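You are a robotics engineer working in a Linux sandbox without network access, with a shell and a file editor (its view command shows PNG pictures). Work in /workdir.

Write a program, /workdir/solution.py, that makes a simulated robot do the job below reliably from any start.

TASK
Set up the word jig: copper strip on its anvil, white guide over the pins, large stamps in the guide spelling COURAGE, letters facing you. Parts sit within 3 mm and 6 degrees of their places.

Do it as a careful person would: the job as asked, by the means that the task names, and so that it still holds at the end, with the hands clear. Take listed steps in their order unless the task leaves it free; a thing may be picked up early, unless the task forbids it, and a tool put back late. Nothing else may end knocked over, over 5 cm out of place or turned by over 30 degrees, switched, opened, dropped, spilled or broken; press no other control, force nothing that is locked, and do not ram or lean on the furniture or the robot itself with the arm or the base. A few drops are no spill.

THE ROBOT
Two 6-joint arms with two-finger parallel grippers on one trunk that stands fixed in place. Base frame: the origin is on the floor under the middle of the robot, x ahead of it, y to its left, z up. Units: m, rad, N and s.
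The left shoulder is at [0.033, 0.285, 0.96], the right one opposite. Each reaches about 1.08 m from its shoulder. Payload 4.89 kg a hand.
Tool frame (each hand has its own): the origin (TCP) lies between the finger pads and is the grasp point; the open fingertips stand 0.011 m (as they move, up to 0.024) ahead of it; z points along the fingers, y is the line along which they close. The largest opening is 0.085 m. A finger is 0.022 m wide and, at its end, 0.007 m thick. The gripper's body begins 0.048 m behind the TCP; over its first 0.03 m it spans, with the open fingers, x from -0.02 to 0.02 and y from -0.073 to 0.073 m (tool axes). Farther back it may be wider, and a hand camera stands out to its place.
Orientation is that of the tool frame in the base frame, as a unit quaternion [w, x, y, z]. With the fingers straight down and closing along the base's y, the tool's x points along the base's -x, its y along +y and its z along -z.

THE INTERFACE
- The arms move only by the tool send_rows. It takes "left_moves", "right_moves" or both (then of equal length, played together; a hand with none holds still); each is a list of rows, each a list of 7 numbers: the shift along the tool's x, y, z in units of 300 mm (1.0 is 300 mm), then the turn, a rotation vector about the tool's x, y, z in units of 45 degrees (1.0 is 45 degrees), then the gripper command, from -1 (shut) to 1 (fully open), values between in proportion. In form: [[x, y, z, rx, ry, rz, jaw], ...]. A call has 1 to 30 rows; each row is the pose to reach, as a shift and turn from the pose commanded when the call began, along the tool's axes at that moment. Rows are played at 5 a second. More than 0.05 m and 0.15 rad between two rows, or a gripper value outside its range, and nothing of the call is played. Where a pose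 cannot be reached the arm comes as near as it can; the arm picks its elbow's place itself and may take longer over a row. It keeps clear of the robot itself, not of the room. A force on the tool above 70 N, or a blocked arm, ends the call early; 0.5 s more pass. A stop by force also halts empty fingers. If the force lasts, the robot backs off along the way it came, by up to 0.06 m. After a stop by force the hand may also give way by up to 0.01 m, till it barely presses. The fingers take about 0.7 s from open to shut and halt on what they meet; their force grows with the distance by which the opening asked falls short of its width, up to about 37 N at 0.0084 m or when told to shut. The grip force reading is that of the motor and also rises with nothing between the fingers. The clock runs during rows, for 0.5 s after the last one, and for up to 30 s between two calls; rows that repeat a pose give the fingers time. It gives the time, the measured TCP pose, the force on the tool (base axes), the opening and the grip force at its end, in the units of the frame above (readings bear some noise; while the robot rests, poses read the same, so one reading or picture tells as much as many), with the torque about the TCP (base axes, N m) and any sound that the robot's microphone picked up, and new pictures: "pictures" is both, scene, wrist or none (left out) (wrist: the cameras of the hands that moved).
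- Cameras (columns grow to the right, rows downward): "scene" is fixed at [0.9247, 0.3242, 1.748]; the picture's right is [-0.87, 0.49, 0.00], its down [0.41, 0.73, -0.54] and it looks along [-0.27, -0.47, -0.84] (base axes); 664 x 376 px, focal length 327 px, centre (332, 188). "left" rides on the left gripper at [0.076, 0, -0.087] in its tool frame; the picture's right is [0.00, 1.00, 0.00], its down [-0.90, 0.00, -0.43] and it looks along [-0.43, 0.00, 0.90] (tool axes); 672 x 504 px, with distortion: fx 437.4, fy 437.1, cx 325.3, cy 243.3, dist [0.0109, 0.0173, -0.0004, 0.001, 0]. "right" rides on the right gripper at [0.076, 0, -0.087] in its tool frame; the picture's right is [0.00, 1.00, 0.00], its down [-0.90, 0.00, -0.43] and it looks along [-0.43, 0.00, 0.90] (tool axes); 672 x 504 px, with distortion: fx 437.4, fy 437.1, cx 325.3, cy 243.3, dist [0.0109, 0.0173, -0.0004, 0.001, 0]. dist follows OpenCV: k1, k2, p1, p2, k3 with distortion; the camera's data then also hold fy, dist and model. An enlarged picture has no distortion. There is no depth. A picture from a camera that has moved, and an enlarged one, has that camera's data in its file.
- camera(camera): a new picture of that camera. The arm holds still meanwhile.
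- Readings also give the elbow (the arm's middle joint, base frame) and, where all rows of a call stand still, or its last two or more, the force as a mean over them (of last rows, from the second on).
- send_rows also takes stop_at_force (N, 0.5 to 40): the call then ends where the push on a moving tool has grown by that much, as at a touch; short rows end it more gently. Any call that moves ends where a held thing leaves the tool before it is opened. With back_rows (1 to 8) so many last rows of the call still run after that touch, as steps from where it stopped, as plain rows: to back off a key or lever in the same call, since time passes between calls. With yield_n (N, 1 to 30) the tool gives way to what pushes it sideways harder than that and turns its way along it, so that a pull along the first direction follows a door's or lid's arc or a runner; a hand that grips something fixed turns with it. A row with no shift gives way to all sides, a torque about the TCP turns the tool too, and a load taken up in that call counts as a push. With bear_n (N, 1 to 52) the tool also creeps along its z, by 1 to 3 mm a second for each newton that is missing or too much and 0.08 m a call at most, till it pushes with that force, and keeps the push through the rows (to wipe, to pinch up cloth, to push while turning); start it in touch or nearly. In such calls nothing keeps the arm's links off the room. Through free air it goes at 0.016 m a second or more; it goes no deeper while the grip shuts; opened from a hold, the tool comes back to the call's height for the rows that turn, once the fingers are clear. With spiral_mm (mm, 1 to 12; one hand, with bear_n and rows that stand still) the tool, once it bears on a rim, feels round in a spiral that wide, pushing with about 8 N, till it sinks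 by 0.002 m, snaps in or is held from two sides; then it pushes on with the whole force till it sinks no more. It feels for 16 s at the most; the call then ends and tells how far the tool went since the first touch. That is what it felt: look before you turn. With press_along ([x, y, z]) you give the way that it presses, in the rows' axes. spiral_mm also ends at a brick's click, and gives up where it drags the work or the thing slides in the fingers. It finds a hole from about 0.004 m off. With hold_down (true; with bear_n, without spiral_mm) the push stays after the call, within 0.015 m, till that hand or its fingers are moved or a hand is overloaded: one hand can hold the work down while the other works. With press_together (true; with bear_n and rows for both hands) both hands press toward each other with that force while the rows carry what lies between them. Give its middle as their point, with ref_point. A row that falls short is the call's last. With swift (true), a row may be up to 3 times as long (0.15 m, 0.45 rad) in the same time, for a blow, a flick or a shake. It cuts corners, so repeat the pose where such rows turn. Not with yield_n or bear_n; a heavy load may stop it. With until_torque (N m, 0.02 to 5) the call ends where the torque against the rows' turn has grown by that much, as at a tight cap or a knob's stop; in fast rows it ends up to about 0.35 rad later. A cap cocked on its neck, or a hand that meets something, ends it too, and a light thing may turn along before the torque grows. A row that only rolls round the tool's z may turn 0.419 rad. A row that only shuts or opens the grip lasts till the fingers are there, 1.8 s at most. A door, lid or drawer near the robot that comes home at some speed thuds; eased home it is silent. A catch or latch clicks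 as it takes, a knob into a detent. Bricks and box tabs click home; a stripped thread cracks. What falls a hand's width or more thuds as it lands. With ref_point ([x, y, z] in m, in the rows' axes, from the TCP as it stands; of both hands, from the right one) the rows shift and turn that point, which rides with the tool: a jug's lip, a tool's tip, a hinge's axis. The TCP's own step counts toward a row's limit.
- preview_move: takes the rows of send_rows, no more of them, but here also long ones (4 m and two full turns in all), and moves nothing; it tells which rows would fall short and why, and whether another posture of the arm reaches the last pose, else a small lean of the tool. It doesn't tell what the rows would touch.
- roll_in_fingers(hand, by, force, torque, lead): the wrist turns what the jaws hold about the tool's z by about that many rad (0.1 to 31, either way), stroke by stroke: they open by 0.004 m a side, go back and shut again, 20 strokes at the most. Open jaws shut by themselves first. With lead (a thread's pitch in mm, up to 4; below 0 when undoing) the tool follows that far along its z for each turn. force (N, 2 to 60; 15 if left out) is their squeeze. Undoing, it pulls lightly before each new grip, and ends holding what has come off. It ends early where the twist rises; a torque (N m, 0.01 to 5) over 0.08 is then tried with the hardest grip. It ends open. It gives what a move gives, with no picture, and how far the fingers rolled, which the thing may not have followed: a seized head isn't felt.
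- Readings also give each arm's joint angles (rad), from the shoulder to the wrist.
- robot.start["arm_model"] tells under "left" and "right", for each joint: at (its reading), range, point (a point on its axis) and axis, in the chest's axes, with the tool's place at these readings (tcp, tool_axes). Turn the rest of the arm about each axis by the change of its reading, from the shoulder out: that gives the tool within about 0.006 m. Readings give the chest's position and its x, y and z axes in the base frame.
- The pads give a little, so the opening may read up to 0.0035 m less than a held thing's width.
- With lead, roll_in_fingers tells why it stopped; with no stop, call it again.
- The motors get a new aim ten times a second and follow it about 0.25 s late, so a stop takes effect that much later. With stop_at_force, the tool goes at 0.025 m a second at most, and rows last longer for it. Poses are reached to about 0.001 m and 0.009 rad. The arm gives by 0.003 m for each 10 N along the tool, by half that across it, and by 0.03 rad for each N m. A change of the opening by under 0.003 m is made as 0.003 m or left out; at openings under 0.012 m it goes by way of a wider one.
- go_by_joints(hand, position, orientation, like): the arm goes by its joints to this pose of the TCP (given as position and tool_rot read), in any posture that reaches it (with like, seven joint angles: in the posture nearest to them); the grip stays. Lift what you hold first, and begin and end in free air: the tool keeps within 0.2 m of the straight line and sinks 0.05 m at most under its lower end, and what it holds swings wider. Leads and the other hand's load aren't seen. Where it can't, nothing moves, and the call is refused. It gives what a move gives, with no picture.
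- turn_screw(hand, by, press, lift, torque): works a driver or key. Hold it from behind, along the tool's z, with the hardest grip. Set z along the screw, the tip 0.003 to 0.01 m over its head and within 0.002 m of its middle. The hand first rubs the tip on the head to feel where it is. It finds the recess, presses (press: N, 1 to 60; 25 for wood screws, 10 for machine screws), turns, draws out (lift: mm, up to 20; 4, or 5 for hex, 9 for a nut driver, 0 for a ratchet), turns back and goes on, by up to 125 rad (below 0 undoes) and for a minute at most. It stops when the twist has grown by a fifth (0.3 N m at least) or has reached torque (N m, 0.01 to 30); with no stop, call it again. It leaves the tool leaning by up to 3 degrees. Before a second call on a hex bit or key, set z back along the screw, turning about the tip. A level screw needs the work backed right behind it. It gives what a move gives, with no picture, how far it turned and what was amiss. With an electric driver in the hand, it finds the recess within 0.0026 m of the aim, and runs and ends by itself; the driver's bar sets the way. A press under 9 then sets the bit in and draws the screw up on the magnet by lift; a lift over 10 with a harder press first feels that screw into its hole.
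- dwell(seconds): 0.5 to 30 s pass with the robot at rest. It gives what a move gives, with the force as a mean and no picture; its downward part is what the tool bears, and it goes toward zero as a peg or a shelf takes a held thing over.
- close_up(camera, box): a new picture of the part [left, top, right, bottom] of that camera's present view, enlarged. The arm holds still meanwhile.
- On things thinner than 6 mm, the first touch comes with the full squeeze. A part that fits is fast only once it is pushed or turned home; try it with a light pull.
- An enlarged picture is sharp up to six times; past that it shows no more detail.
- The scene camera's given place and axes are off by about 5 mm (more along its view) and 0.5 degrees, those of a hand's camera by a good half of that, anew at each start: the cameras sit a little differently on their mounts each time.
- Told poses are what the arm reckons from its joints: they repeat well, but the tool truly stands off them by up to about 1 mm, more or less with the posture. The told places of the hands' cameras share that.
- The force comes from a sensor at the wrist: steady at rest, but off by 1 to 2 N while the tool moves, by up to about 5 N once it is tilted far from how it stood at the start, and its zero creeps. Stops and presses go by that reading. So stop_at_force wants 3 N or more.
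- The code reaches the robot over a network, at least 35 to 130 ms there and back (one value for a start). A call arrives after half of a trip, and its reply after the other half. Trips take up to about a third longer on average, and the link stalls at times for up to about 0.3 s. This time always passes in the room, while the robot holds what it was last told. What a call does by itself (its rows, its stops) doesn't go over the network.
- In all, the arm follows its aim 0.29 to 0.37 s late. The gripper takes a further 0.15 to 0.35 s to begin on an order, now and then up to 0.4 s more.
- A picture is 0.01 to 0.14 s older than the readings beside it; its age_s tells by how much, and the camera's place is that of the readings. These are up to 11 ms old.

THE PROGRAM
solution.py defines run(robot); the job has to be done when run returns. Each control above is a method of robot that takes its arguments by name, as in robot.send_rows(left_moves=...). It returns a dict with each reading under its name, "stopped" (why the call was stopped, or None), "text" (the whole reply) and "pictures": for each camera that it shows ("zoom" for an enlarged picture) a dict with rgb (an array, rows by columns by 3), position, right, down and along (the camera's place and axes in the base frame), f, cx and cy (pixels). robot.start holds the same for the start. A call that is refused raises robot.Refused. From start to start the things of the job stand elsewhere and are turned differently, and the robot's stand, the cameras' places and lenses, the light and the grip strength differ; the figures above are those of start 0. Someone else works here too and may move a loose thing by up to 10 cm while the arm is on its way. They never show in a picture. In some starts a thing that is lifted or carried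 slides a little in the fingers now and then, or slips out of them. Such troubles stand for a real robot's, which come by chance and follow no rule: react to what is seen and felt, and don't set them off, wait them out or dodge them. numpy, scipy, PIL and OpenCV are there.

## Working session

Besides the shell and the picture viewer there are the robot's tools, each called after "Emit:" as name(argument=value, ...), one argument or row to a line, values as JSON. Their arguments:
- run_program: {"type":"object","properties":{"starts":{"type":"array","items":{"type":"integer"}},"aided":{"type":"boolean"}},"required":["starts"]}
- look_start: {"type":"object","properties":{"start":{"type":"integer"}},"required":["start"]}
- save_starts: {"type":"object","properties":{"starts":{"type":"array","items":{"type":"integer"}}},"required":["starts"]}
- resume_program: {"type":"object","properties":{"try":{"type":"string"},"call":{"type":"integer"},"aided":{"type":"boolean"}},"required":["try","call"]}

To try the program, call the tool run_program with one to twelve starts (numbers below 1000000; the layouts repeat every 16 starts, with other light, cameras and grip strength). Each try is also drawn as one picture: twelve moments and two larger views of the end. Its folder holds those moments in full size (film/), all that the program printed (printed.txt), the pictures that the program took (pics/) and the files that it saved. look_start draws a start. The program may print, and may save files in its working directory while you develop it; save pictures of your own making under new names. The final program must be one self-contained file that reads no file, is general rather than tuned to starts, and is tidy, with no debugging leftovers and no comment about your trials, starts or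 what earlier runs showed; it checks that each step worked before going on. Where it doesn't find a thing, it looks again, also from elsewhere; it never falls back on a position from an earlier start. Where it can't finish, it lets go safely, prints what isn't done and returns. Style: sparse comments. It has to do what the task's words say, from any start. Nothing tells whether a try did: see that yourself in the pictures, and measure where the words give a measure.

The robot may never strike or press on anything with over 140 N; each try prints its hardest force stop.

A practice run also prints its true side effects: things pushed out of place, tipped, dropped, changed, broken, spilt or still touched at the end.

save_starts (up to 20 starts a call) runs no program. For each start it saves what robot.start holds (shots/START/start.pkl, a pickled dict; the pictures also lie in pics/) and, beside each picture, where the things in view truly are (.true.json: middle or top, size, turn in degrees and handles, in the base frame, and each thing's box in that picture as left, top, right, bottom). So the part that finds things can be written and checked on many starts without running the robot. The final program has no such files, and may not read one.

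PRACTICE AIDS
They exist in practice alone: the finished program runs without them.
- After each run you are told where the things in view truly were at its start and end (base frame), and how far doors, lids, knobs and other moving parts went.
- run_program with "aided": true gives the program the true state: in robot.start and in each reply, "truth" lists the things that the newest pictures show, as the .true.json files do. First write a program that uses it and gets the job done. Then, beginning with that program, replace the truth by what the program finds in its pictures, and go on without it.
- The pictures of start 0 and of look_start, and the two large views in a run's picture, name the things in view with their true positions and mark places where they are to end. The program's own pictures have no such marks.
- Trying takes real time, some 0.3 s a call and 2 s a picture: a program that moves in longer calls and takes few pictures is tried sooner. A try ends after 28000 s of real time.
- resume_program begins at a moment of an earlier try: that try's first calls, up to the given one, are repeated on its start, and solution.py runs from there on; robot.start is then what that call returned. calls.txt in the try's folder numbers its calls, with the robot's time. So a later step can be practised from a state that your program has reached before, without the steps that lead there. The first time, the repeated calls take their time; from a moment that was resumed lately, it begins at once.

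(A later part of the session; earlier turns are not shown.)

```bash
cd /workdir && ls && wc -l src/*.py dev/harness.py && cat src/a_geometry.py src/b_vision.py
```

```text
__pycache__
dev
pics
runs
shots
solution.py
src
start0
tmp
  177 src/a_geometry.py
  332 src/b_vision.py
  177 src/c_motion.py
  515 src/d_job.py
  114 dev/harness.py
 1315 total
"""Sets up the word jig: strip on the anvil, guide over the pins, stamps spelling the word."""
import contextlib
import functools
import itertools
from collections import namedtuple

import cv2
import numpy as np
from scipy.spatial.transform import Rotation

WORD = "COURAGE"
MM = 0.001
DEG = np.pi / 180
X, Y, Z = np.eye(3)
TABLE_HEIGHT = 0.8


class Trouble(Exception):
    """A step did not work."""


# ---------------------------------------------------------------- poses, as 4 x 4 matrices

def pose(position=(0, 0, 0), rotation=np.eye(3)):
    T = np.eye(4)
    T[:3, :3], T[:3, 3] = rotation, position
    return T


def shift(x=0.0, y=0.0, z=0.0):
    return pose((x, y, z))


def turn(vector):
    return pose(rotation=cv2.Rodrigues(np.asarray(vector, float))[0])


def inv(T):
    return pose(-T[:3, :3].T @ T[:3, 3], T[:3, :3].T)


def apply(T, points):
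    return points @ T[:3, :3].T + T[:3, 3]


def twist(T):
    return np.r_[T[:3, 3], Rotation.from_matrix(T[:3, :3]).as_rotvec()]


def untwist(step):
    return shift(*step[:3]) @ turn(step[3:])


def gap(A, B):
    """Distance and angle between two poses."""
    step = twist(inv(A) @ B)
    return np.linalg.norm(step[:3]), np.linalg.norm(step[3:])


def unit(v):
    return v / np.linalg.norm(v, axis=-1, keepdims=True)


CORNERS = np.array(list(itertools.product((-1, 1), repeat=3)))
QUARTERS = [turn(Z * k * np.pi / 2) for k in range(4)]


# ---------------------------------------------------------------- shapes of the things, in mm

def rectangle(x, y, z, hx, hy):
    return np.array([(x - hx, y - hy, z), (x + hx, y - hy, z), (x + hx, y + hy, z), (x - hx, y + hy, z)], float)


def circle(x, y, z, radius):
    return np.array([(x + radius * np.cos(a), y + radius * np.sin(a), z) for a in np.arange(0, 360, 30) * DEG])


class Shape:
    """Edges, to find a thing in a picture, and boxes, for what it hides and blocks."""

    def __init__(self, name, spacing, colour=None, dark=False, lying=np.eye(4)):
        self.name, self.spacing, self.dark = name, spacing, dark
        self.lying = lying  # the turn that lays it flat along y
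        self.colour = colour  # of r, g and b: greater on the thing than around it
        self.samples = np.zeros((0, 4, 3))  # point, direction, normals of the two faces
        self.boxes = np.zeros((0, 2, 3))  # centre, half size

    @property
    def half(self):
        return self.boxes[0, 1]

    def edge(self, a, b, face, other_face=None):
        a, b = np.asarray(a, float), np.asarray(b, float)
        count = max(1, round(np.linalg.norm(b - a) / self.spacing))
        faces = [face, face if other_face is None else other_face]
        rows = [[(a + (b - a) * (i + 0.5) / count) * MM, unit(b - a), *faces] for i in range(count)]
        self.samples = np.concatenate([self.samples, rows])

    def outline(self, ring):
        for a, b in zip(ring, np.roll(ring, -1, 0)):
            self.edge(a, b, Z)

    def loft(self, *rings):
        """A solid through rectangles that are given from the bottom up."""
        sides = [unit(np.cross(np.roll(low, -1, 0) - low, high - low)) for low, high in zip(rings, rings[1:])]
        faces = [[-Z] * 4, *sides, [Z] * 4]
        for (k, ring), i in itertools.product(enumerate(rings), range(4)):
            self.edge(ring[i], ring[(i + 1) % 4], faces[k][i], faces[k + 1][i])
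            if k:
                self.edge(rings[k - 1][i], ring[i], faces[k][i], faces[k][i - 1])

    def box(self, x, y, z):
        ends = np.array([x, y, z]) * MM
        self.boxes = np.concatenate([self.boxes, [[ends.mean(1), np.ptp(ends, axis=1) / 2]]])
        return self

    def block(self, x, y, z):
        self.loft(*[rectangle(np.mean(x), np.mean(y), h, np.ptp(x) / 2, np.ptp(y) / 2) for h in z])
        return self.box(x, y, z)


GUIDE_HOLES = [54 - 18 * i for i in range(7)]
RACK_SEATS = [shift(45 * MM, (rack + hole) * MM, 42 * MM) for rack in (-208, 208) for hole in (-48, -16, 16, 48)]
STRIP_SEAT, GUIDE_SEAT = shift(z=21 * MM), shift(z=40 * MM)
STAMP_SEATS = [shift(0, y * MM, 19.5 * MM) for y in GUIDE_HOLES]

TABLE = Shape("table", 0).box((-400, 900), (-900, 900), (-100, -4.5))
BOARD = Shape("board", 4, lambda r, g, b: b / r).block((-95, 95), (-290, 290), (-4.5, 4.5))
JIG = Shape("jig", 3, lambda r, g, b: r + g).block((-30, 30), (-108, 108), (-8, 8))
STRIP = Shape("strip", 2, lambda r, g, b: (r / g) ** 2).box((-6.35, 6.35), (-76, 76), (-1, 1))
GUIDE = Shape("guide", 3, lambda r, g, b: b).block((-15, 15), (-106, 106), (-12, 12))
STAMP = Shape("stamp", 1.5, lambda r, g, b: 100 / b, True, turn(X * np.pi / 2)).box((-5, 5), (-5, 5), (-37.5, 37.5))


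def add_details():
    JIG.block((-5.25, 5.25), (-76, 76), (8, 20))
    STAMP.loft(rectangle(0, 0, -37.5, 2.8, 2.8), rectangle(0, 0, -30.5, 5, 5), rectangle(0, 0, 37.5, 5, 5))
    for y in GUIDE_HOLES:
        GUIDE.outline(rectangle(0, y, 12, 6.5, 6.5))
    for side in (-1, 1):
        rack, rest, pin = 208 * side, 52 * side - 208, 94 * side
        BOARD.block((31, 59), (rack - 65, rack + 65), (4.5, 26.5))
        BOARD.block((-58, -32), (rest - 4, rest + 4), (4.5, 16.5))
        JIG.box((-10.5, 10.5), (61.5 * side, 82 * side), (8, 26))
        JIG.box((-8, 8), (pin - 8, pin + 8), (8, 28)).box((-4, 4), (pin - 4, pin + 4), (28, 59))
        GUIDE.outline(circle(0, pin, 12, 5))
        STRIP.edge((6.35 * side, -73, 1), (6.35 * side, 73, 1), Z, X * side)
        STRIP.edge((-4, 76 * side, 1), (4, 76 * side, 1), Z, Y * side)


add_details()


def fingertip(opening):
    """How far the fingertips stand ahead of the TCP."""
    return np.sqrt(0.0575 ** 2 - (opening / 2 - 0.0055) ** 2) - 0.033


@functools.cache
def hand_shape(opening):
    inner, tip = opening / 2 / MM, fingertip(opening) / MM
    heel = tip - 37.5
    hand = Shape("hand", 1.5, dark=True).box((-40, 40), (-45, 45), (-250, -78)).box((40, 100), (-25, 25), (-130, -72))
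    hand.box((-20, 20), (-55 - 0.45 * inner, 55 + 0.45 * inner), (-78, -50))
    for side in (-1, 1):
        face, rubber, back = side * inner, side * (inner + 1.7), side * (inner + 7)
        for y in (face, rubber, back):
            hand.edge((11, y, heel), (11, y, tip - 3), X)
        hand.edge((11, face, heel), (11, back, heel), X)
        hand.edge((10.2, face, tip - 0.8), (10.2, back, tip - 0.8), X)
        hand.edge((-8, face, tip), (8, face, tip), -side * Y)
        hand.edge((-11, face, heel), (-11, face, tip - 3), -side * Y)
        hand.edge((-11, face, heel), (11, face, heel), -side * Y)
        hand.box((-10.8, 10.8), (face, back), (heel, tip - 0.5))
        hand.box((-8, 8), (back, side * (inner + 14)), (heel, tip - 7))
        hand.box((-20, 20), (side * (inner + 3), side * (inner + 34)), (-60, heel - 4))
    return hand


# ---------------------------------------------------------------- seeing

EDGE_FLOOR = 0.012 ** 2
LEGIBLE = 0.78


def edge_field(rgb):
    """Relative contrast per pixel: two channels for twice its direction, one for its energy."""
    smooth = cv2.GaussianBlur(rgb, (0, 0), 0.9)
    scale = 1 / (8 * (cv2.GaussianBlur(rgb.mean(2), (0, 0), 4) + 40)[..., None])
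    gx, gy = cv2.Sobel(smooth, -1, 1, 0) * scale, cv2.Sobel(smooth, -1, 0, 1) * scale
    a, b = (gx * gx - gy * gy).mean(2), (2 * gx * gy).mean(2)
    return np.dstack([a, b, np.hypot(a, b)])


class Frame:
    def __init__(self, T=np.eye(4)):
        self.T = T.copy()


class Body(Frame):
    """A thing whose pose is in the base frame or, while it is in a hand, in that hand's tool frame."""

    def __init__(self, shape, T=np.eye(4), in_hand=False):
        super().__init__(T)
        self.shape, self.in_hand, self.letter = shape, in_hand, None


class View(Frame):
    """A picture. T is the tool's true pose and mount.T the camera's true place on the tool."""

    def __init__(self, picture, T, mount, hand=None):
        super().__init__(T)
        self.told, self.mount, self.hand = T, mount, hand
        self.f, self.centre = picture["f"], np.array([picture["cx"], picture["cy"]])
        self.rgb = np.asarray(picture["rgb"], np.float32)
        self.size = np.array(self.rgb.shape[1::-1])
        self.edges = edge_field(self.rgb)
        self.edge_floor = max(EDGE_FLOOR, 6 * np.median(self.edges[..., 2]))

    def from_body(self, body):
        return inv(self.mount.T) @ (body.T if body.in_hand else inv(self.T) @ body.T)

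    def project(self, points):
        return self.f * points[..., :2] / np.maximum(points[..., 2:], 1e-3) + self.centre

    def sample(self, image, pixels):
        pixels = np.asarray(pixels, np.float32)
        return cv2.remap(image, pixels.reshape(len(pixels), -1, 2), None, cv2.INTER_LINEAR)

    def free_of(self, bodies):
        """A mask of the picture without these bodies."""
        mask = np.ones(self.rgb.shape[:2], np.float32)
        for body in bodies:
            for centre, half in body.shape.boxes:
                corners = apply(self.from_body(body), centre + CORNERS * (half + MM))
                if corners[:, 2].min() > 0.01:
                    cv2.fillConvexPoly(mask, cv2.convexHull(np.int32(self.project(corners))), 0)
        return mask

    def shows(self, points, blockers):
        """Which points, given in the camera's frame, are in the picture with nothing in front."""
        pixels = self.project(points)
        seen = (points[:, 2] > 0.02) & (pixels > 3).all(1) & (pixels < self.size - 4).all(1)
        for body in blockers:
            T = inv(self.from_body(body))
            rays = (points @ T[:3, :3].T)[:, None] + 1e-12
            middle = (body.shape.boxes[:, 0] - T[:3, 3]) / rays
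            reach = (body.shape.boxes[:, 1] - 0.4 * MM) / np.abs(rays)
            enter, leave = (middle - reach).max(2), (middle + reach).min(2)
            seen &= ~((0 < enter) & (enter < leave) & (enter < 1)).any(1)
        return seen

    def visible_edges(self, body, others):
        T = self.from_body(body)
        samples = body.shape.samples
        eye = unit(inv(T)[:3, 3] - samples[:, 0])
        samples = samples[(samples[:, 2:] * eye[:, None]).sum(2).max(1) > 0.05]
        blockers = {body, *others, self.hand} - {None}
        return samples[self.shows(apply(T, samples[:, 0]), blockers)]

    def match_edges(self, T, samples, spread):
        """Per sample: the plane through the eye and its edge, the way to the picture's edge, and its weight."""
        points = apply(T, samples[:, 0])
        planes = unit(np.cross(points, samples[:, 1] @ T[:3, :3].T) + 1e-12)
        normals = unit(planes[:, :2])
        metres = points[:, 2] / self.f * np.linalg.norm(planes[:, :2], axis=1)
        width = np.maximum(spread / metres, 0.8)
        reach = int(min(2.5 * np.median(width) + 2, 45))
        steps = np.arange(-reach, reach + 1)
        field = self.sample(self.edges, self.project(points)[:, None] + steps[:, None] * normals[:, None])
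        nx, ny = normals.T[..., None]
        energy = np.maximum((field[..., 0] * (nx * nx - ny * ny) + field[..., 1] * 2 * nx * ny
                             - 0.7 * field[..., 2]) / 0.3, 0)
        slope = np.sqrt(energy)
        before, here, after = slope[:, :-2], slope[:, 1:-1], slope[:, 2:]
        peak = (here > before) & (here >= after)
        offset = steps[1:-1] + peak * (after - before) / (2 * np.maximum(2 * here - before - after, 1e-9))
        odds = peak * here ** 2 / (here ** 2 + self.edge_floor) * np.exp(-0.5 * (offset / width[:, None]) ** 2)
        total = odds.sum(1) + 1e-9
        return planes, (odds * offset).sum(1) / total * metres, total / (total + 0.2), odds.max(1)


def looseness(mm, degrees):
    return np.r_[np.broadcast_to(mm, 3) * MM, np.broadcast_to(degrees, 3) * DEG] + 1e-7


def fit(views, bodies, free, others=(), spread=2 * MM, priors=None):
    """Moves the free frames ({frame: looseness}) till the bodies' edges lie on those of the pictures."""
    priors = {**{frame: frame.T for frame in free}, **(priors or {})}
    column = {frame: slice(6 * i, 6 * i + 6) for i, frame in enumerate(free)}
    stiffness = np.concatenate(list(free.values())) ** -2.0
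    for width in np.geomspace(spread, 0.35 * MM, 3):
        pairs = [(view, body, view.visible_edges(body, [*bodies, *others]))
                 for view in views for body in bodies]
        pairs += [(view, view.hand, view.visible_edges(view.hand, [*bodies, *others]))
                  for view in views if view.mount in free]
        for _ in range(4):
            H = np.diag(stiffness)
            g = stiffness * np.concatenate([twist(inv(frame.T) @ priors[frame]) for frame in free])
            for view, body, samples in pairs:
                if not len(samples):
                    continue
                T = view.from_body(body)
                planes, error, weight, _ = view.match_edges(T, samples, width)
                points = apply(T, samples[:, 0])
                chain = [(body, inv(T), 1), (view.mount, np.eye(4), -1)]
                chain += [] if body.in_hand else [(view, view.mount.T, -1)]
                J = np.zeros((len(samples), len(g)))
                for frame, into, sign in chain:
                    if frame in free:
                        normal = planes @ into[:3, :3].T
                        J[:, column[frame]] = sign * np.c_[normal, np.cross(apply(into, points), normal)]
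                weight = weight / (0.8 * MM) ** 2
                H += J.T @ (J * weight[:, None])
                g += J.T @ (error * weight)
            step = np.linalg.solve(H, g)
            for frame in free:
                frame.T = frame.T @ untwist(1.3 * step[column[frame]])


def support(views, body, others=()):
    """The share of the body's visible edges that the pictures bear out."""
    found = [np.zeros(10)]
    for view in views:
        samples = view.visible_edges(body, others)
        if len(samples):
            found.append(view.match_edges(view.from_body(body), samples, 0.5 * MM)[3])
    return np.concatenate(found).mean()


def search_flat(views, shape, rest, height, middle, span, cell, others=()):
    """Likely poses of a thing that lies like `rest` with its top at `height`, best first."""
    half = np.abs(rest[:3, :3]) @ shape.half
    xs, ys = (np.arange(-s - half.max(), s + half.max(), cell) + m for m, s in zip(middle, span))
    grid = np.dstack([*np.meshgrid(xs, ys), np.full((len(ys), len(xs)), height)])
    maps = np.zeros((len(ys), len(xs), 4), np.float32)
    for view in views:
        points = apply(inv(view.T @ view.mount.T), grid)
        coarse = points[::4, ::4]
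        seen = view.shows(coarse.reshape(-1, 3), {view.hand, *others} - {None}).reshape(coarse.shape[:2])
        seen = np.kron(seen, np.ones((4, 4)))[:len(ys), :len(xs)]
        rgb = view.sample(view.rgb, view.project(points))
        edges = edge_field(rgb)
        edges = edges[..., :2] / (edges[..., 2:] + 4 * EDGE_FLOOR)
        maps += np.dstack([edges, shape.colour(*np.moveaxis(rgb + 10, 2, 0)), seen]) * seen[..., None]
    seen = np.minimum(maps[..., 3], 1)
    a, b, colour = (cv2.GaussianBlur(maps[..., i] / np.maximum(maps[..., 3], 1), (0, 0), 0.8) for i in range(3))

    reach = int(np.hypot(*half[:2]) / cell) + 8
    plane = np.dstack(np.meshgrid(*[np.arange(-reach, reach + 1) * cell] * 2))
    top = shape.samples @ rest[:3, :3].T
    top = top[(top[:, 2:, 2].max(1) > 0.9) & (np.abs(top[:, 0, 2] - half[2]) < 3 * MM)]
    best, best_yaw = np.zeros(seen.shape), np.zeros(seen.shape)
    for yaw in np.arange(-90, 90, 3) * DEG:
        spin = turn(Z * yaw)[:2, :2]
        outside = (np.abs(plane @ spin) - half[:2]).max(2)
        means = []
        for area in (outside < 0, (outside > cell) & (outside < 6 * cell)):
            kernel = np.float32(area / area.sum())
            means.append(correlate(colour, kernel) / np.maximum(correlate(seen, kernel), 0.01))
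        contrast = np.clip((means[0] - means[1]) / (means[0] + means[1] + 1e-6) / 0.3, -1, 1)
        columns, rows = np.round(top[:, 0, :2] @ spin.T / cell).astype(int).T + reach
        angle = 2 * (np.arctan2(top[:, 1, 1], top[:, 1, 0]) + yaw)
        lines = 0
        for field, part in ((a, np.cos(angle)), (b, np.sin(angle))):
            kernel = np.zeros(outside.shape, np.float32)
            np.add.at(kernel, (rows, columns), -part / len(top))
            lines = lines + correlate(field, kernel)
        score = np.maximum(lines, 0) * (0.5 + contrast)
        best, best_yaw = np.maximum(best, score), np.where(score > best, yaw, best_yaw)
    return [(score, shift(*grid[i] - Z * half[2]) @ turn(Z * best_yaw[i]) @ rest)
            for score, i in peaks(best, grid, half.max() / 2)]


def search_tilted(views, shape, floor, middle, span, others):
    """Likely poses of a long thing that may point any way, best first."""
    length, width = 2 * np.sort(shape.half)[:0:-1]
    cell = width / 3
    axes = [np.arange(m - s, m + s, cell) for m, s in zip(middle, span)] + [np.arange(floor, floor + 0.1, cell)]
    grid = np.stack(np.meshgrid(*axes, indexing="ij"), -1)
    total = np.zeros((*grid.shape[:3], 2), np.float32)
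    for view in views:
        eye = view.T @ view.mount.T
        ridges = ridge_map(view, shape, width * view.f * -eye[2, 2] / (eye[2, 3] - floor - 0.015))
        free = view.free_of([body for body in [view.hand, *others] if body and body.shape.dark])
        pixels = view.project(apply(inv(eye), grid))
        total += view.sample(np.dstack([ridges * free, free]), pixels).reshape(total.shape)
    volume = total[..., 0] / (total[..., 1] + 0.5)

    reach = int(length / 2 / cell) + 1
    padded = np.pad(volume, reach)
    aims = [turn(Z * yaw * DEG) @ turn(X * pitch * DEG) for pitch in (0, 10, 20, 32, 45, 58, 72, 89)
            for yaw in np.arange(0, 360 if pitch else 180, 8 / np.cos(pitch * DEG))]
    best, best_aim = np.zeros_like(volume), np.zeros(volume.shape, int)
    for index, aim in enumerate(aims):
        starts = np.round(np.linspace(-0.42, 0.42, 9)[:, None] * aim[:3, 1] * length / cell).astype(int) + reach
        score = sum(padded[tuple(slice(a, a + n) for a, n in zip(start, volume.shape))] for start in starts) / 9
        best_aim[score > best] = index
        best = np.maximum(best, score)
    return [(score, shift(*grid[i]) @ aims[best_aim[i]] @ shape.lying) for score, i in peaks(best, grid, length / 4)]


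def ridge_map(view, shape, width):
    """How much each pixel looks like the middle of a bar of that colour and width in pixels."""
    colour = shape.colour(*np.moveaxis(view.rgb + 10, 2, 0))
    colour = cv2.resize(colour, None, fx=5 / width, fy=5 / width, interpolation=cv2.INTER_AREA)
    plane = np.dstack(np.meshgrid(*[np.arange(-8, 9)] * 2))
    ridges = np.zeros_like(colour)
    for angle in np.arange(0, 180, 15) * DEG:
        across, along = np.moveaxis(plane @ turn(Z * angle)[:2, :2], 2, 0)
        bands = [(np.abs(across - offset) < 1.6) & (np.abs(along) < 4.5) for offset in (0, -5, 5)]
        inside, *flanks = (cv2.filter2D(colour, -1, np.float32(band / band.sum())) for band in bands)
        contrasts = [np.clip((inside - flank) / (inside + flank) / 0.25, 0, 1) for flank in flanks]
        ridges = np.maximum(ridges, np.sqrt(contrasts[0] * contrasts[1]))
    return cv2.resize(ridges, tuple(view.size))


def correlate(image, kernel):
    return cv2.filter2D(image, -1, kernel, borderType=cv2.BORDER_CONSTANT)


def peaks(scores, grid, apart):
    for _ in range(4):
        i = np.unravel_index(scores.argmax(), scores.shape)
        yield scores[i], i
        scores = np.where(np.linalg.norm(grid - grid[i], axis=-1) < apart, 0, scores)


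def best_fit(views, body, guesses, loose, others, spread=3 * MM, prior=None):
    """Fits the body from several first guesses, leaves it at the best fit and tells its support."""
    results = []
    for guess in guesses:
        body.T = guess
        fit(views, [body], {body: loose}, others, spread, None if prior is None else {body: prior})
        doubt = 0 if prior is None else 0.015 * np.linalg.norm(twist(inv(prior) @ body.T) / loose)
        results.append((support(views, body, others) - doubt, body.T))
    score, body.T = max(results, key=lambda result: result[0])
    return score


TYPEFACE = """
.....+++++..... ............... ..++.......++.. ..++++++++..... ......+++...... ............... ..+++++++++++..
...+########... ....+#####+.... .+##+.....+##+. .##########+... .....+####..... ....++####+.... .+###########..
..+##########.. ...#########... .+##+.....+##+. .###########+.. .....#####..... ...#########... .+##########+..
..###+...+###+. ..####+.+####.. .+##+.....+##+. .###+....+###.. .....#####+.... ..+###+++####.. .+###..........
.+###......##+. .+###.....###+. .+##+.....+##+. .###+.....###.. ....+##+###.... ..###.....+##.. .+###..........
.###+.......... .+##......+##+. .+##+.....+##+. .###+.....###.. ....###.+##.... .+##+.......... .+###..........
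.###........... .###.......###. .+##+.....+##+. .+##+....+###.. ...+##+.+##+... .+##........... .+##########+..
.###........... .###.......###. .+##+.....+##+. .###########... ...+##...###... .###....#####+. .+##########+..
.###........... .###.......###. .+##+.....+##+. .+#########.... ...###+++###... .+##....######. .+###+++++++...
.###+.......... .+##+.....+##+. .+##+.....+##+. .+##+..+###.... ..+#########+.. .+##+.....+##+. .+###..........
.+###......##+. .+###.....###+. .+###.....###+. .+##+...+##+... ..###########.. ..###......###. .+###..........
..###+....###+. ..####+.+###+.. ..###+...+###.. .+##+....###+.. ..###.....###.. ..+###++++###+. .+###..........
..+##########.. ...#########... ..+#########+.. .+##+....+###.. .+##+.....+##+. ...#########+.. .+###########+.
...+########... ....+#####+.... ...+#######+... .+##+.....###+. .###.......###. ....+#####+.... .+###########+.
.....+++++..... ............... .....++++...... ..++.......++.. ..+........+++. ............... ..+++++++++++..
""".split()


def glyph(letter):
    rows = TYPEFACE[WORD.index(letter)::len(WORD)]
    cells = np.pad(np.float32([[".+#".index(cell) for cell in row] for row in rows]), 1)
    return cv2.GaussianBlur(cv2.resize(cells, None, fx=2, fy=2), (0, 0), 0.8)


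GLYPHS = {(letter, k): np.rot90(glyph(letter), k).copy()
          for letter in WORD for k in range(2 if letter == "O" else 4)}


def patch(view, body, others, middle, right, down, count):
    """Brightness of a square on a body's face and its size in pixels, or None if it isn't in plain view."""
    steps = (np.arange(count) - (count - 1) / 2) * 0.25 * MM
    T = view.from_body(body)
    points = apply(T, middle * MM + steps[None, :, None] * right + steps[:, None, None] * down)
    facing = unit(points.mean((0, 1))) @ T[:3, :3] @ np.cross(right, down)
    inner = points[count // 5:-count // 5:3, count // 5:-count // 5:3].reshape(-1, 3)
    if facing < 0.25 or view.shows(inner, {view.hand, *others} - {None, body}).mean() < 0.8:
        return None
    return view.sample(view.rgb, view.project(points)).mean(2), facing * np.ptp(steps) * view.f / T[2, 3]


def read_stamp(views, stamp, others):
    """Names the stamp and turns its frame to its letter. Tells the match, or None if its top isn't in view."""
    tops = [patch(view, stamp, others, 37.5 * Z, -Y, -X, 44) for view in views]
    tops = [(image, pixels) for image, pixels in filter(None, tops) if pixels > 14]
    if not tops:
        return None
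    images, pixels = zip(*tops)
    match = {key: np.average([cv2.matchTemplate(image, drawn, cv2.TM_CCOEFF_NORMED).max() for image in images],
                             weights=np.square(pixels))
             for key, drawn in GLYPHS.items()}
    letter, k = max(match, key=match.get)
    score = match[letter, k]
    if score > LEGIBLE:
        if letter == "O":
            k = max(range(4), key=lambda j: label_votes(views, stamp, others, j) + (j == 0) + match["O", j % 2])
        stamp.letter, stamp.T = letter, stamp.T @ QUARTERS[k]
    return score


def label_votes(views, stamp, others, k):
    """Evidence for the pale label, which marks the letter's front, on the stamp's k-th side."""
    out, across = -QUARTERS[k][:3, 0], -QUARTERS[k][:3, 1]
    votes = 0
    for view in views:
        label, shaft = (patch(view, stamp, others, 5 * out + z * Z, across, -Z, 28) for z in (26, 12))
        if label and shaft:
            votes += label[1] * (1 if np.percentile(label[0], 70) > 1.8 * np.percentile(shaft[0], 70) else -1)
    return votes
```

```bash
cd /workdir && cat src/c_motion.py
```

```text
# ---------------------------------------------------------------- moving

WIDE_OPEN = 0.085
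DOWN = turn(Y * np.pi)
AXIS_TURNS = [pose(rotation=R) for R in Rotation.create_group("O").as_matrix()]
PAD = np.array([(x, 0, -z) for x in range(-10, 11, 2) for z in np.arange(0.5, 30)]) * MM

Grip = namedtuple("Grip", "cost T width opening approach touch")


class Obstacles:
    def __init__(self, bodies):
        self.centres = np.concatenate([apply(body.T, body.shape.boxes[:, 0]) for body in bodies])
        self.halves = np.concatenate([body.shape.boxes[:, 1] for body in bodies])
        self.axes = np.array([body.T[:3, :3].T for body in bodies for _ in body.shape.boxes])

    def gaps(self, shape, T):
        """The gap between each box of the shape and each obstacle, by separating axes."""
        own = np.broadcast_to(T[:3, :3].T, self.axes.shape)
        crossed = unit(np.cross(own[:, :, None], self.axes[:, None]).reshape(-1, 9, 3) + 1e-9)
        tests = np.concatenate([own, self.axes, crossed], 1)
        theirs = np.abs(tests @ self.axes.transpose(0, 2, 1)) @ self.halves[..., None]
        ours = np.abs(tests @ T[:3, :3]) @ shape.boxes[:, 1].T
        apart = np.abs(tests @ (apply(T, shape.boxes[:, 0]).T - self.centres[..., None]))
        return (apart - theirs - ours).max(1)

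    def crowding(self, opening, T):
        """A cost for a hand that is close to things, infinite if it meets them."""
        gaps = self.gaps(hand_shape(opening), T)
        return np.inf if gaps.min() < 0.2 * MM else 0.6 * np.square(np.maximum(1 - gaps / (5 * MM), 0)).sum()


def grips(part):
    """Ways to take a part as it lies. T is the tool's pose, and approach its way in, in the part's frame."""
    upright = sorted(AXIS_TURNS, key=lambda N: -(part.T @ N)[2, 2])[:4]
    for N in upright:
        half = np.abs(N[:3, :3].T) @ part.shape.half
        width, height = round(2 * half[0], 4), 2 * half[2]
        if width > 0.04:
            continue
        depths = [depth for depth in np.array([2, 4.5, 7, 9, 13, 18]) * MM if min(7 * MM, height) <= depth + 1e-6
                  and depth <= height + 5.5 * MM]
        leans = np.array([0, 10, -10, 20, -20, 30, -30, 45, -45, 55, -55]) * DEG
        offsets = np.linspace(-1, 1, 9) * (0.6 * half[1] + 6 * MM)
        for lean, depth, offset in itertools.product(leans, depths, offsets):
            tip = shift(0, offset, half[2] - depth + 11 * MM * abs(np.sin(lean))) @ turn(-X * lean) @ QUARTERS[3] @ DOWN
            pad = apply(tip, PAD)[:, 1:]
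            contact = pad[(np.abs(pad) < half[1:]).all(1)]
            if len(contact) < 15:
                continue
            cost = 50 / len(contact) + 5 * MM / depth + (contact[:, 0].mean() / 0.025) ** 2
            for room, extra in ((18 * MM, 0), (9 * MM, 0.6)):
                yield Grip(cost + extra, N @ tip @ shift(z=-fingertip(width)), width, width + room,
                           N[:3, 2] * (depth + 12 * MM), abs(depth - height) < 0.5 * MM)


def camera_pose(picture):
    axes = np.transpose([picture[name] for name in ("right", "down", "along")])
    return pose(picture["position"], Rotation.from_matrix(axes).as_matrix())


class Arm:
    def __init__(self, robot, side):
        self.robot, self.side, self.sign = robot, side, 1 if side == "left" else -1
        self.held, self.asked, self.error = None, WIDE_OPEN, np.eye(4)
        self.parking = shift(0.45, 0.5 * self.sign, 1.1) @ DOWN
        self.note(robot.start)
        self.told_mount = inv(self.told) @ camera_pose(robot.start["pictures"][side])
        self.mount = Frame(self.told_mount)

        model = robot.start["arm_model"][side]
        chest = pose(robot.start["chest position"], np.transpose(robot.start["chest axes"]))
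        self.home, self.limits, points, axes = (np.delete(model[key], 2, 0) for key in ("at", "range", "point", "axis"))
        self.points, self.axes = apply(chest, points), unit(axes @ chest[:3, :3].T)
        self.home_tool = chest @ pose(model["tcp"], np.transpose(model["tool_axes"]))

    @property
    def T(self):
        return self.told @ self.error

    def note(self, reply):
        w, *xyz = reply[self.side + "_tool_rot"]
        self.told = pose(reply[self.side + "_position"], Rotation.from_quat([*xyz, w]).as_matrix())
        self.opening = round(reply[self.side + "_gripper_width"], 4)

    def forward(self, angles):
        T, points, axes = np.eye(4), [], []
        for point, axis, angle in zip(self.points, self.axes, angles - self.home):
            points.append(apply(T, point))
            axes.append(T[:3, :3] @ axis)
            T = T @ shift(*point) @ turn(axis * angle) @ shift(*-point)
        T = T @ self.home_tool
        return T, np.c_[np.cross(axes, T[:3, 3] - points), axes].T

    def angles_for(self, target):
        """Joint angles for a tool pose, or None if the arm can't take it with ease."""
        angles = self.home.copy()
        for _ in range(40):
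            T, J = self.forward(angles)
            miss = np.r_[target[:3, 3] - T[:3, 3], twist(target @ inv(T))[3:]]
            if np.abs(miss).max() < 1e-3:
                angles[5] = (angles[5] + np.pi) % (2 * np.pi) - np.pi
                inside = (angles > self.limits[:, 0] + 0.12) & (angles < self.limits[:, 1] - 0.12)
                return angles if inside.all() and angles[2] > 0.3 and np.sin(angles[4]) > 0.4 else None
            step = np.linalg.solve(J.T @ J + 1e-5 * np.eye(6), J.T @ miss)
            angles += step * min(1, 0.4 / np.abs(step).max())
            angles[2] = max(angles[2], 0.05)
        return None

    def strain(self, T):
        """A cost for working at this pose and a little above it, infinite if the arm can't."""
        tilt = np.arccos(np.clip(-T[2, 2], -1, 1))
        angles = self.angles_for(shift(z=0.05) @ T) if tilt < 62 * DEG else None
        if angles is None:
            return np.inf
        return 0.6 * tilt ** 2 + 2 * max(0.8 - angles[2], 0) + 0.03 * angles[5] ** 2 + max(-self.sign * T[1, 3], 0)

    def line(self, A, B, step):
        """Poses from A to B; a big turn goes the way that the wrist's range allows."""
        turning = twist(inv(A) @ B)
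        if np.linalg.norm(turning[3:]) > 0.1:
            a, b = self.angles_for(A), self.angles_for(B)
            if a is not None and b is not None and abs(a[5] - b[5]) > 2:
                middle = pose((A[:3, 3] + B[:3, 3]) / 2, self.forward((a + b) / 2)[0][:3, :3])
                return self.line(A, middle, step) + self.line(middle, B, step)
        count = int(max(np.linalg.norm(turning[:3]) / step, np.linalg.norm(turning[3:]) / min(5 * step, 0.12))) + 1
        return [A @ untwist(turning * (i + 1) / count) for i in range(count)]

    def play(self, poses, **options):
        """Plays the poses; False if something stopped the arm."""
        for first in range(0, len(poses), 20):
            steps = [twist(inv(self.T) @ T) for T in poses[first:first + 20]]
            rows = [[*map(float, step / np.repeat([0.3, np.pi / 4], 3)), 2 * self.asked / WIDE_OPEN - 1]
                    for step in steps]
            reply = self.robot.send_rows(**{self.side + "_moves": rows}, **options)
            self.note(reply)
            if self.held and self.opening < 5 * MM:
                lost, self.held = self.held, None
                raise Trouble(f"the {lost.shape.name} slipped out of the fingers")
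            if reply["stopped"] or gap(self.T, poses[first + len(rows) - 1])[0] > 8 * MM:
                return False
        return True

    def is_at(self, target, distance=0.5 * MM):
        away, angle = gap(self.T, target)
        return away < distance and angle < 10 * distance

    def move(self, target, step=0.035):
        if self.is_at(target):
            return
        if not self.play(self.line(self.T, target, step) + [target]) or not self.is_at(target, 5 * MM):
            raise Trouble(f"the {self.side} arm didn't get where it was sent")

    def feel(self, target, force):
        """Goes slowly toward the target; False if something pushed back before it got there."""
        return self.is_at(target) or self.play(self.line(self.T, target, 4 * MM) + [target], stop_at_force=force)

    def set_opening(self, opening):
        if opening != self.asked:
            self.asked = opening
            self.play([self.T] * 4)

    def view(self, box=(0, 0, 672, 504)):
        picture = self.robot.close_up(camera=self.side, box=[float(edge) for edge in box])["pictures"]["zoom"]
        hand = Body(hand_shape(self.opening), in_hand=True)
        return View(picture, camera_pose(picture) @ inv(self.told_mount), self.mount, hand)

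    def calibrate(self, views):
        """Finds the camera's true place on the hand from where it shows the fingers."""
        results = []
        for corner in CORNERS:
            self.mount.T = self.told_mount @ shift(*corner * 5 * MM)
            fit(views, [], {self.mount: looseness(6, 0.3)}, spread=3 * MM, priors={self.mount: self.told_mount})
            results.append((sum(support([view], view.hand) for view in views), self.mount.T))
        self.mount.T = max(results, key=lambda result: result[0])[1]
```

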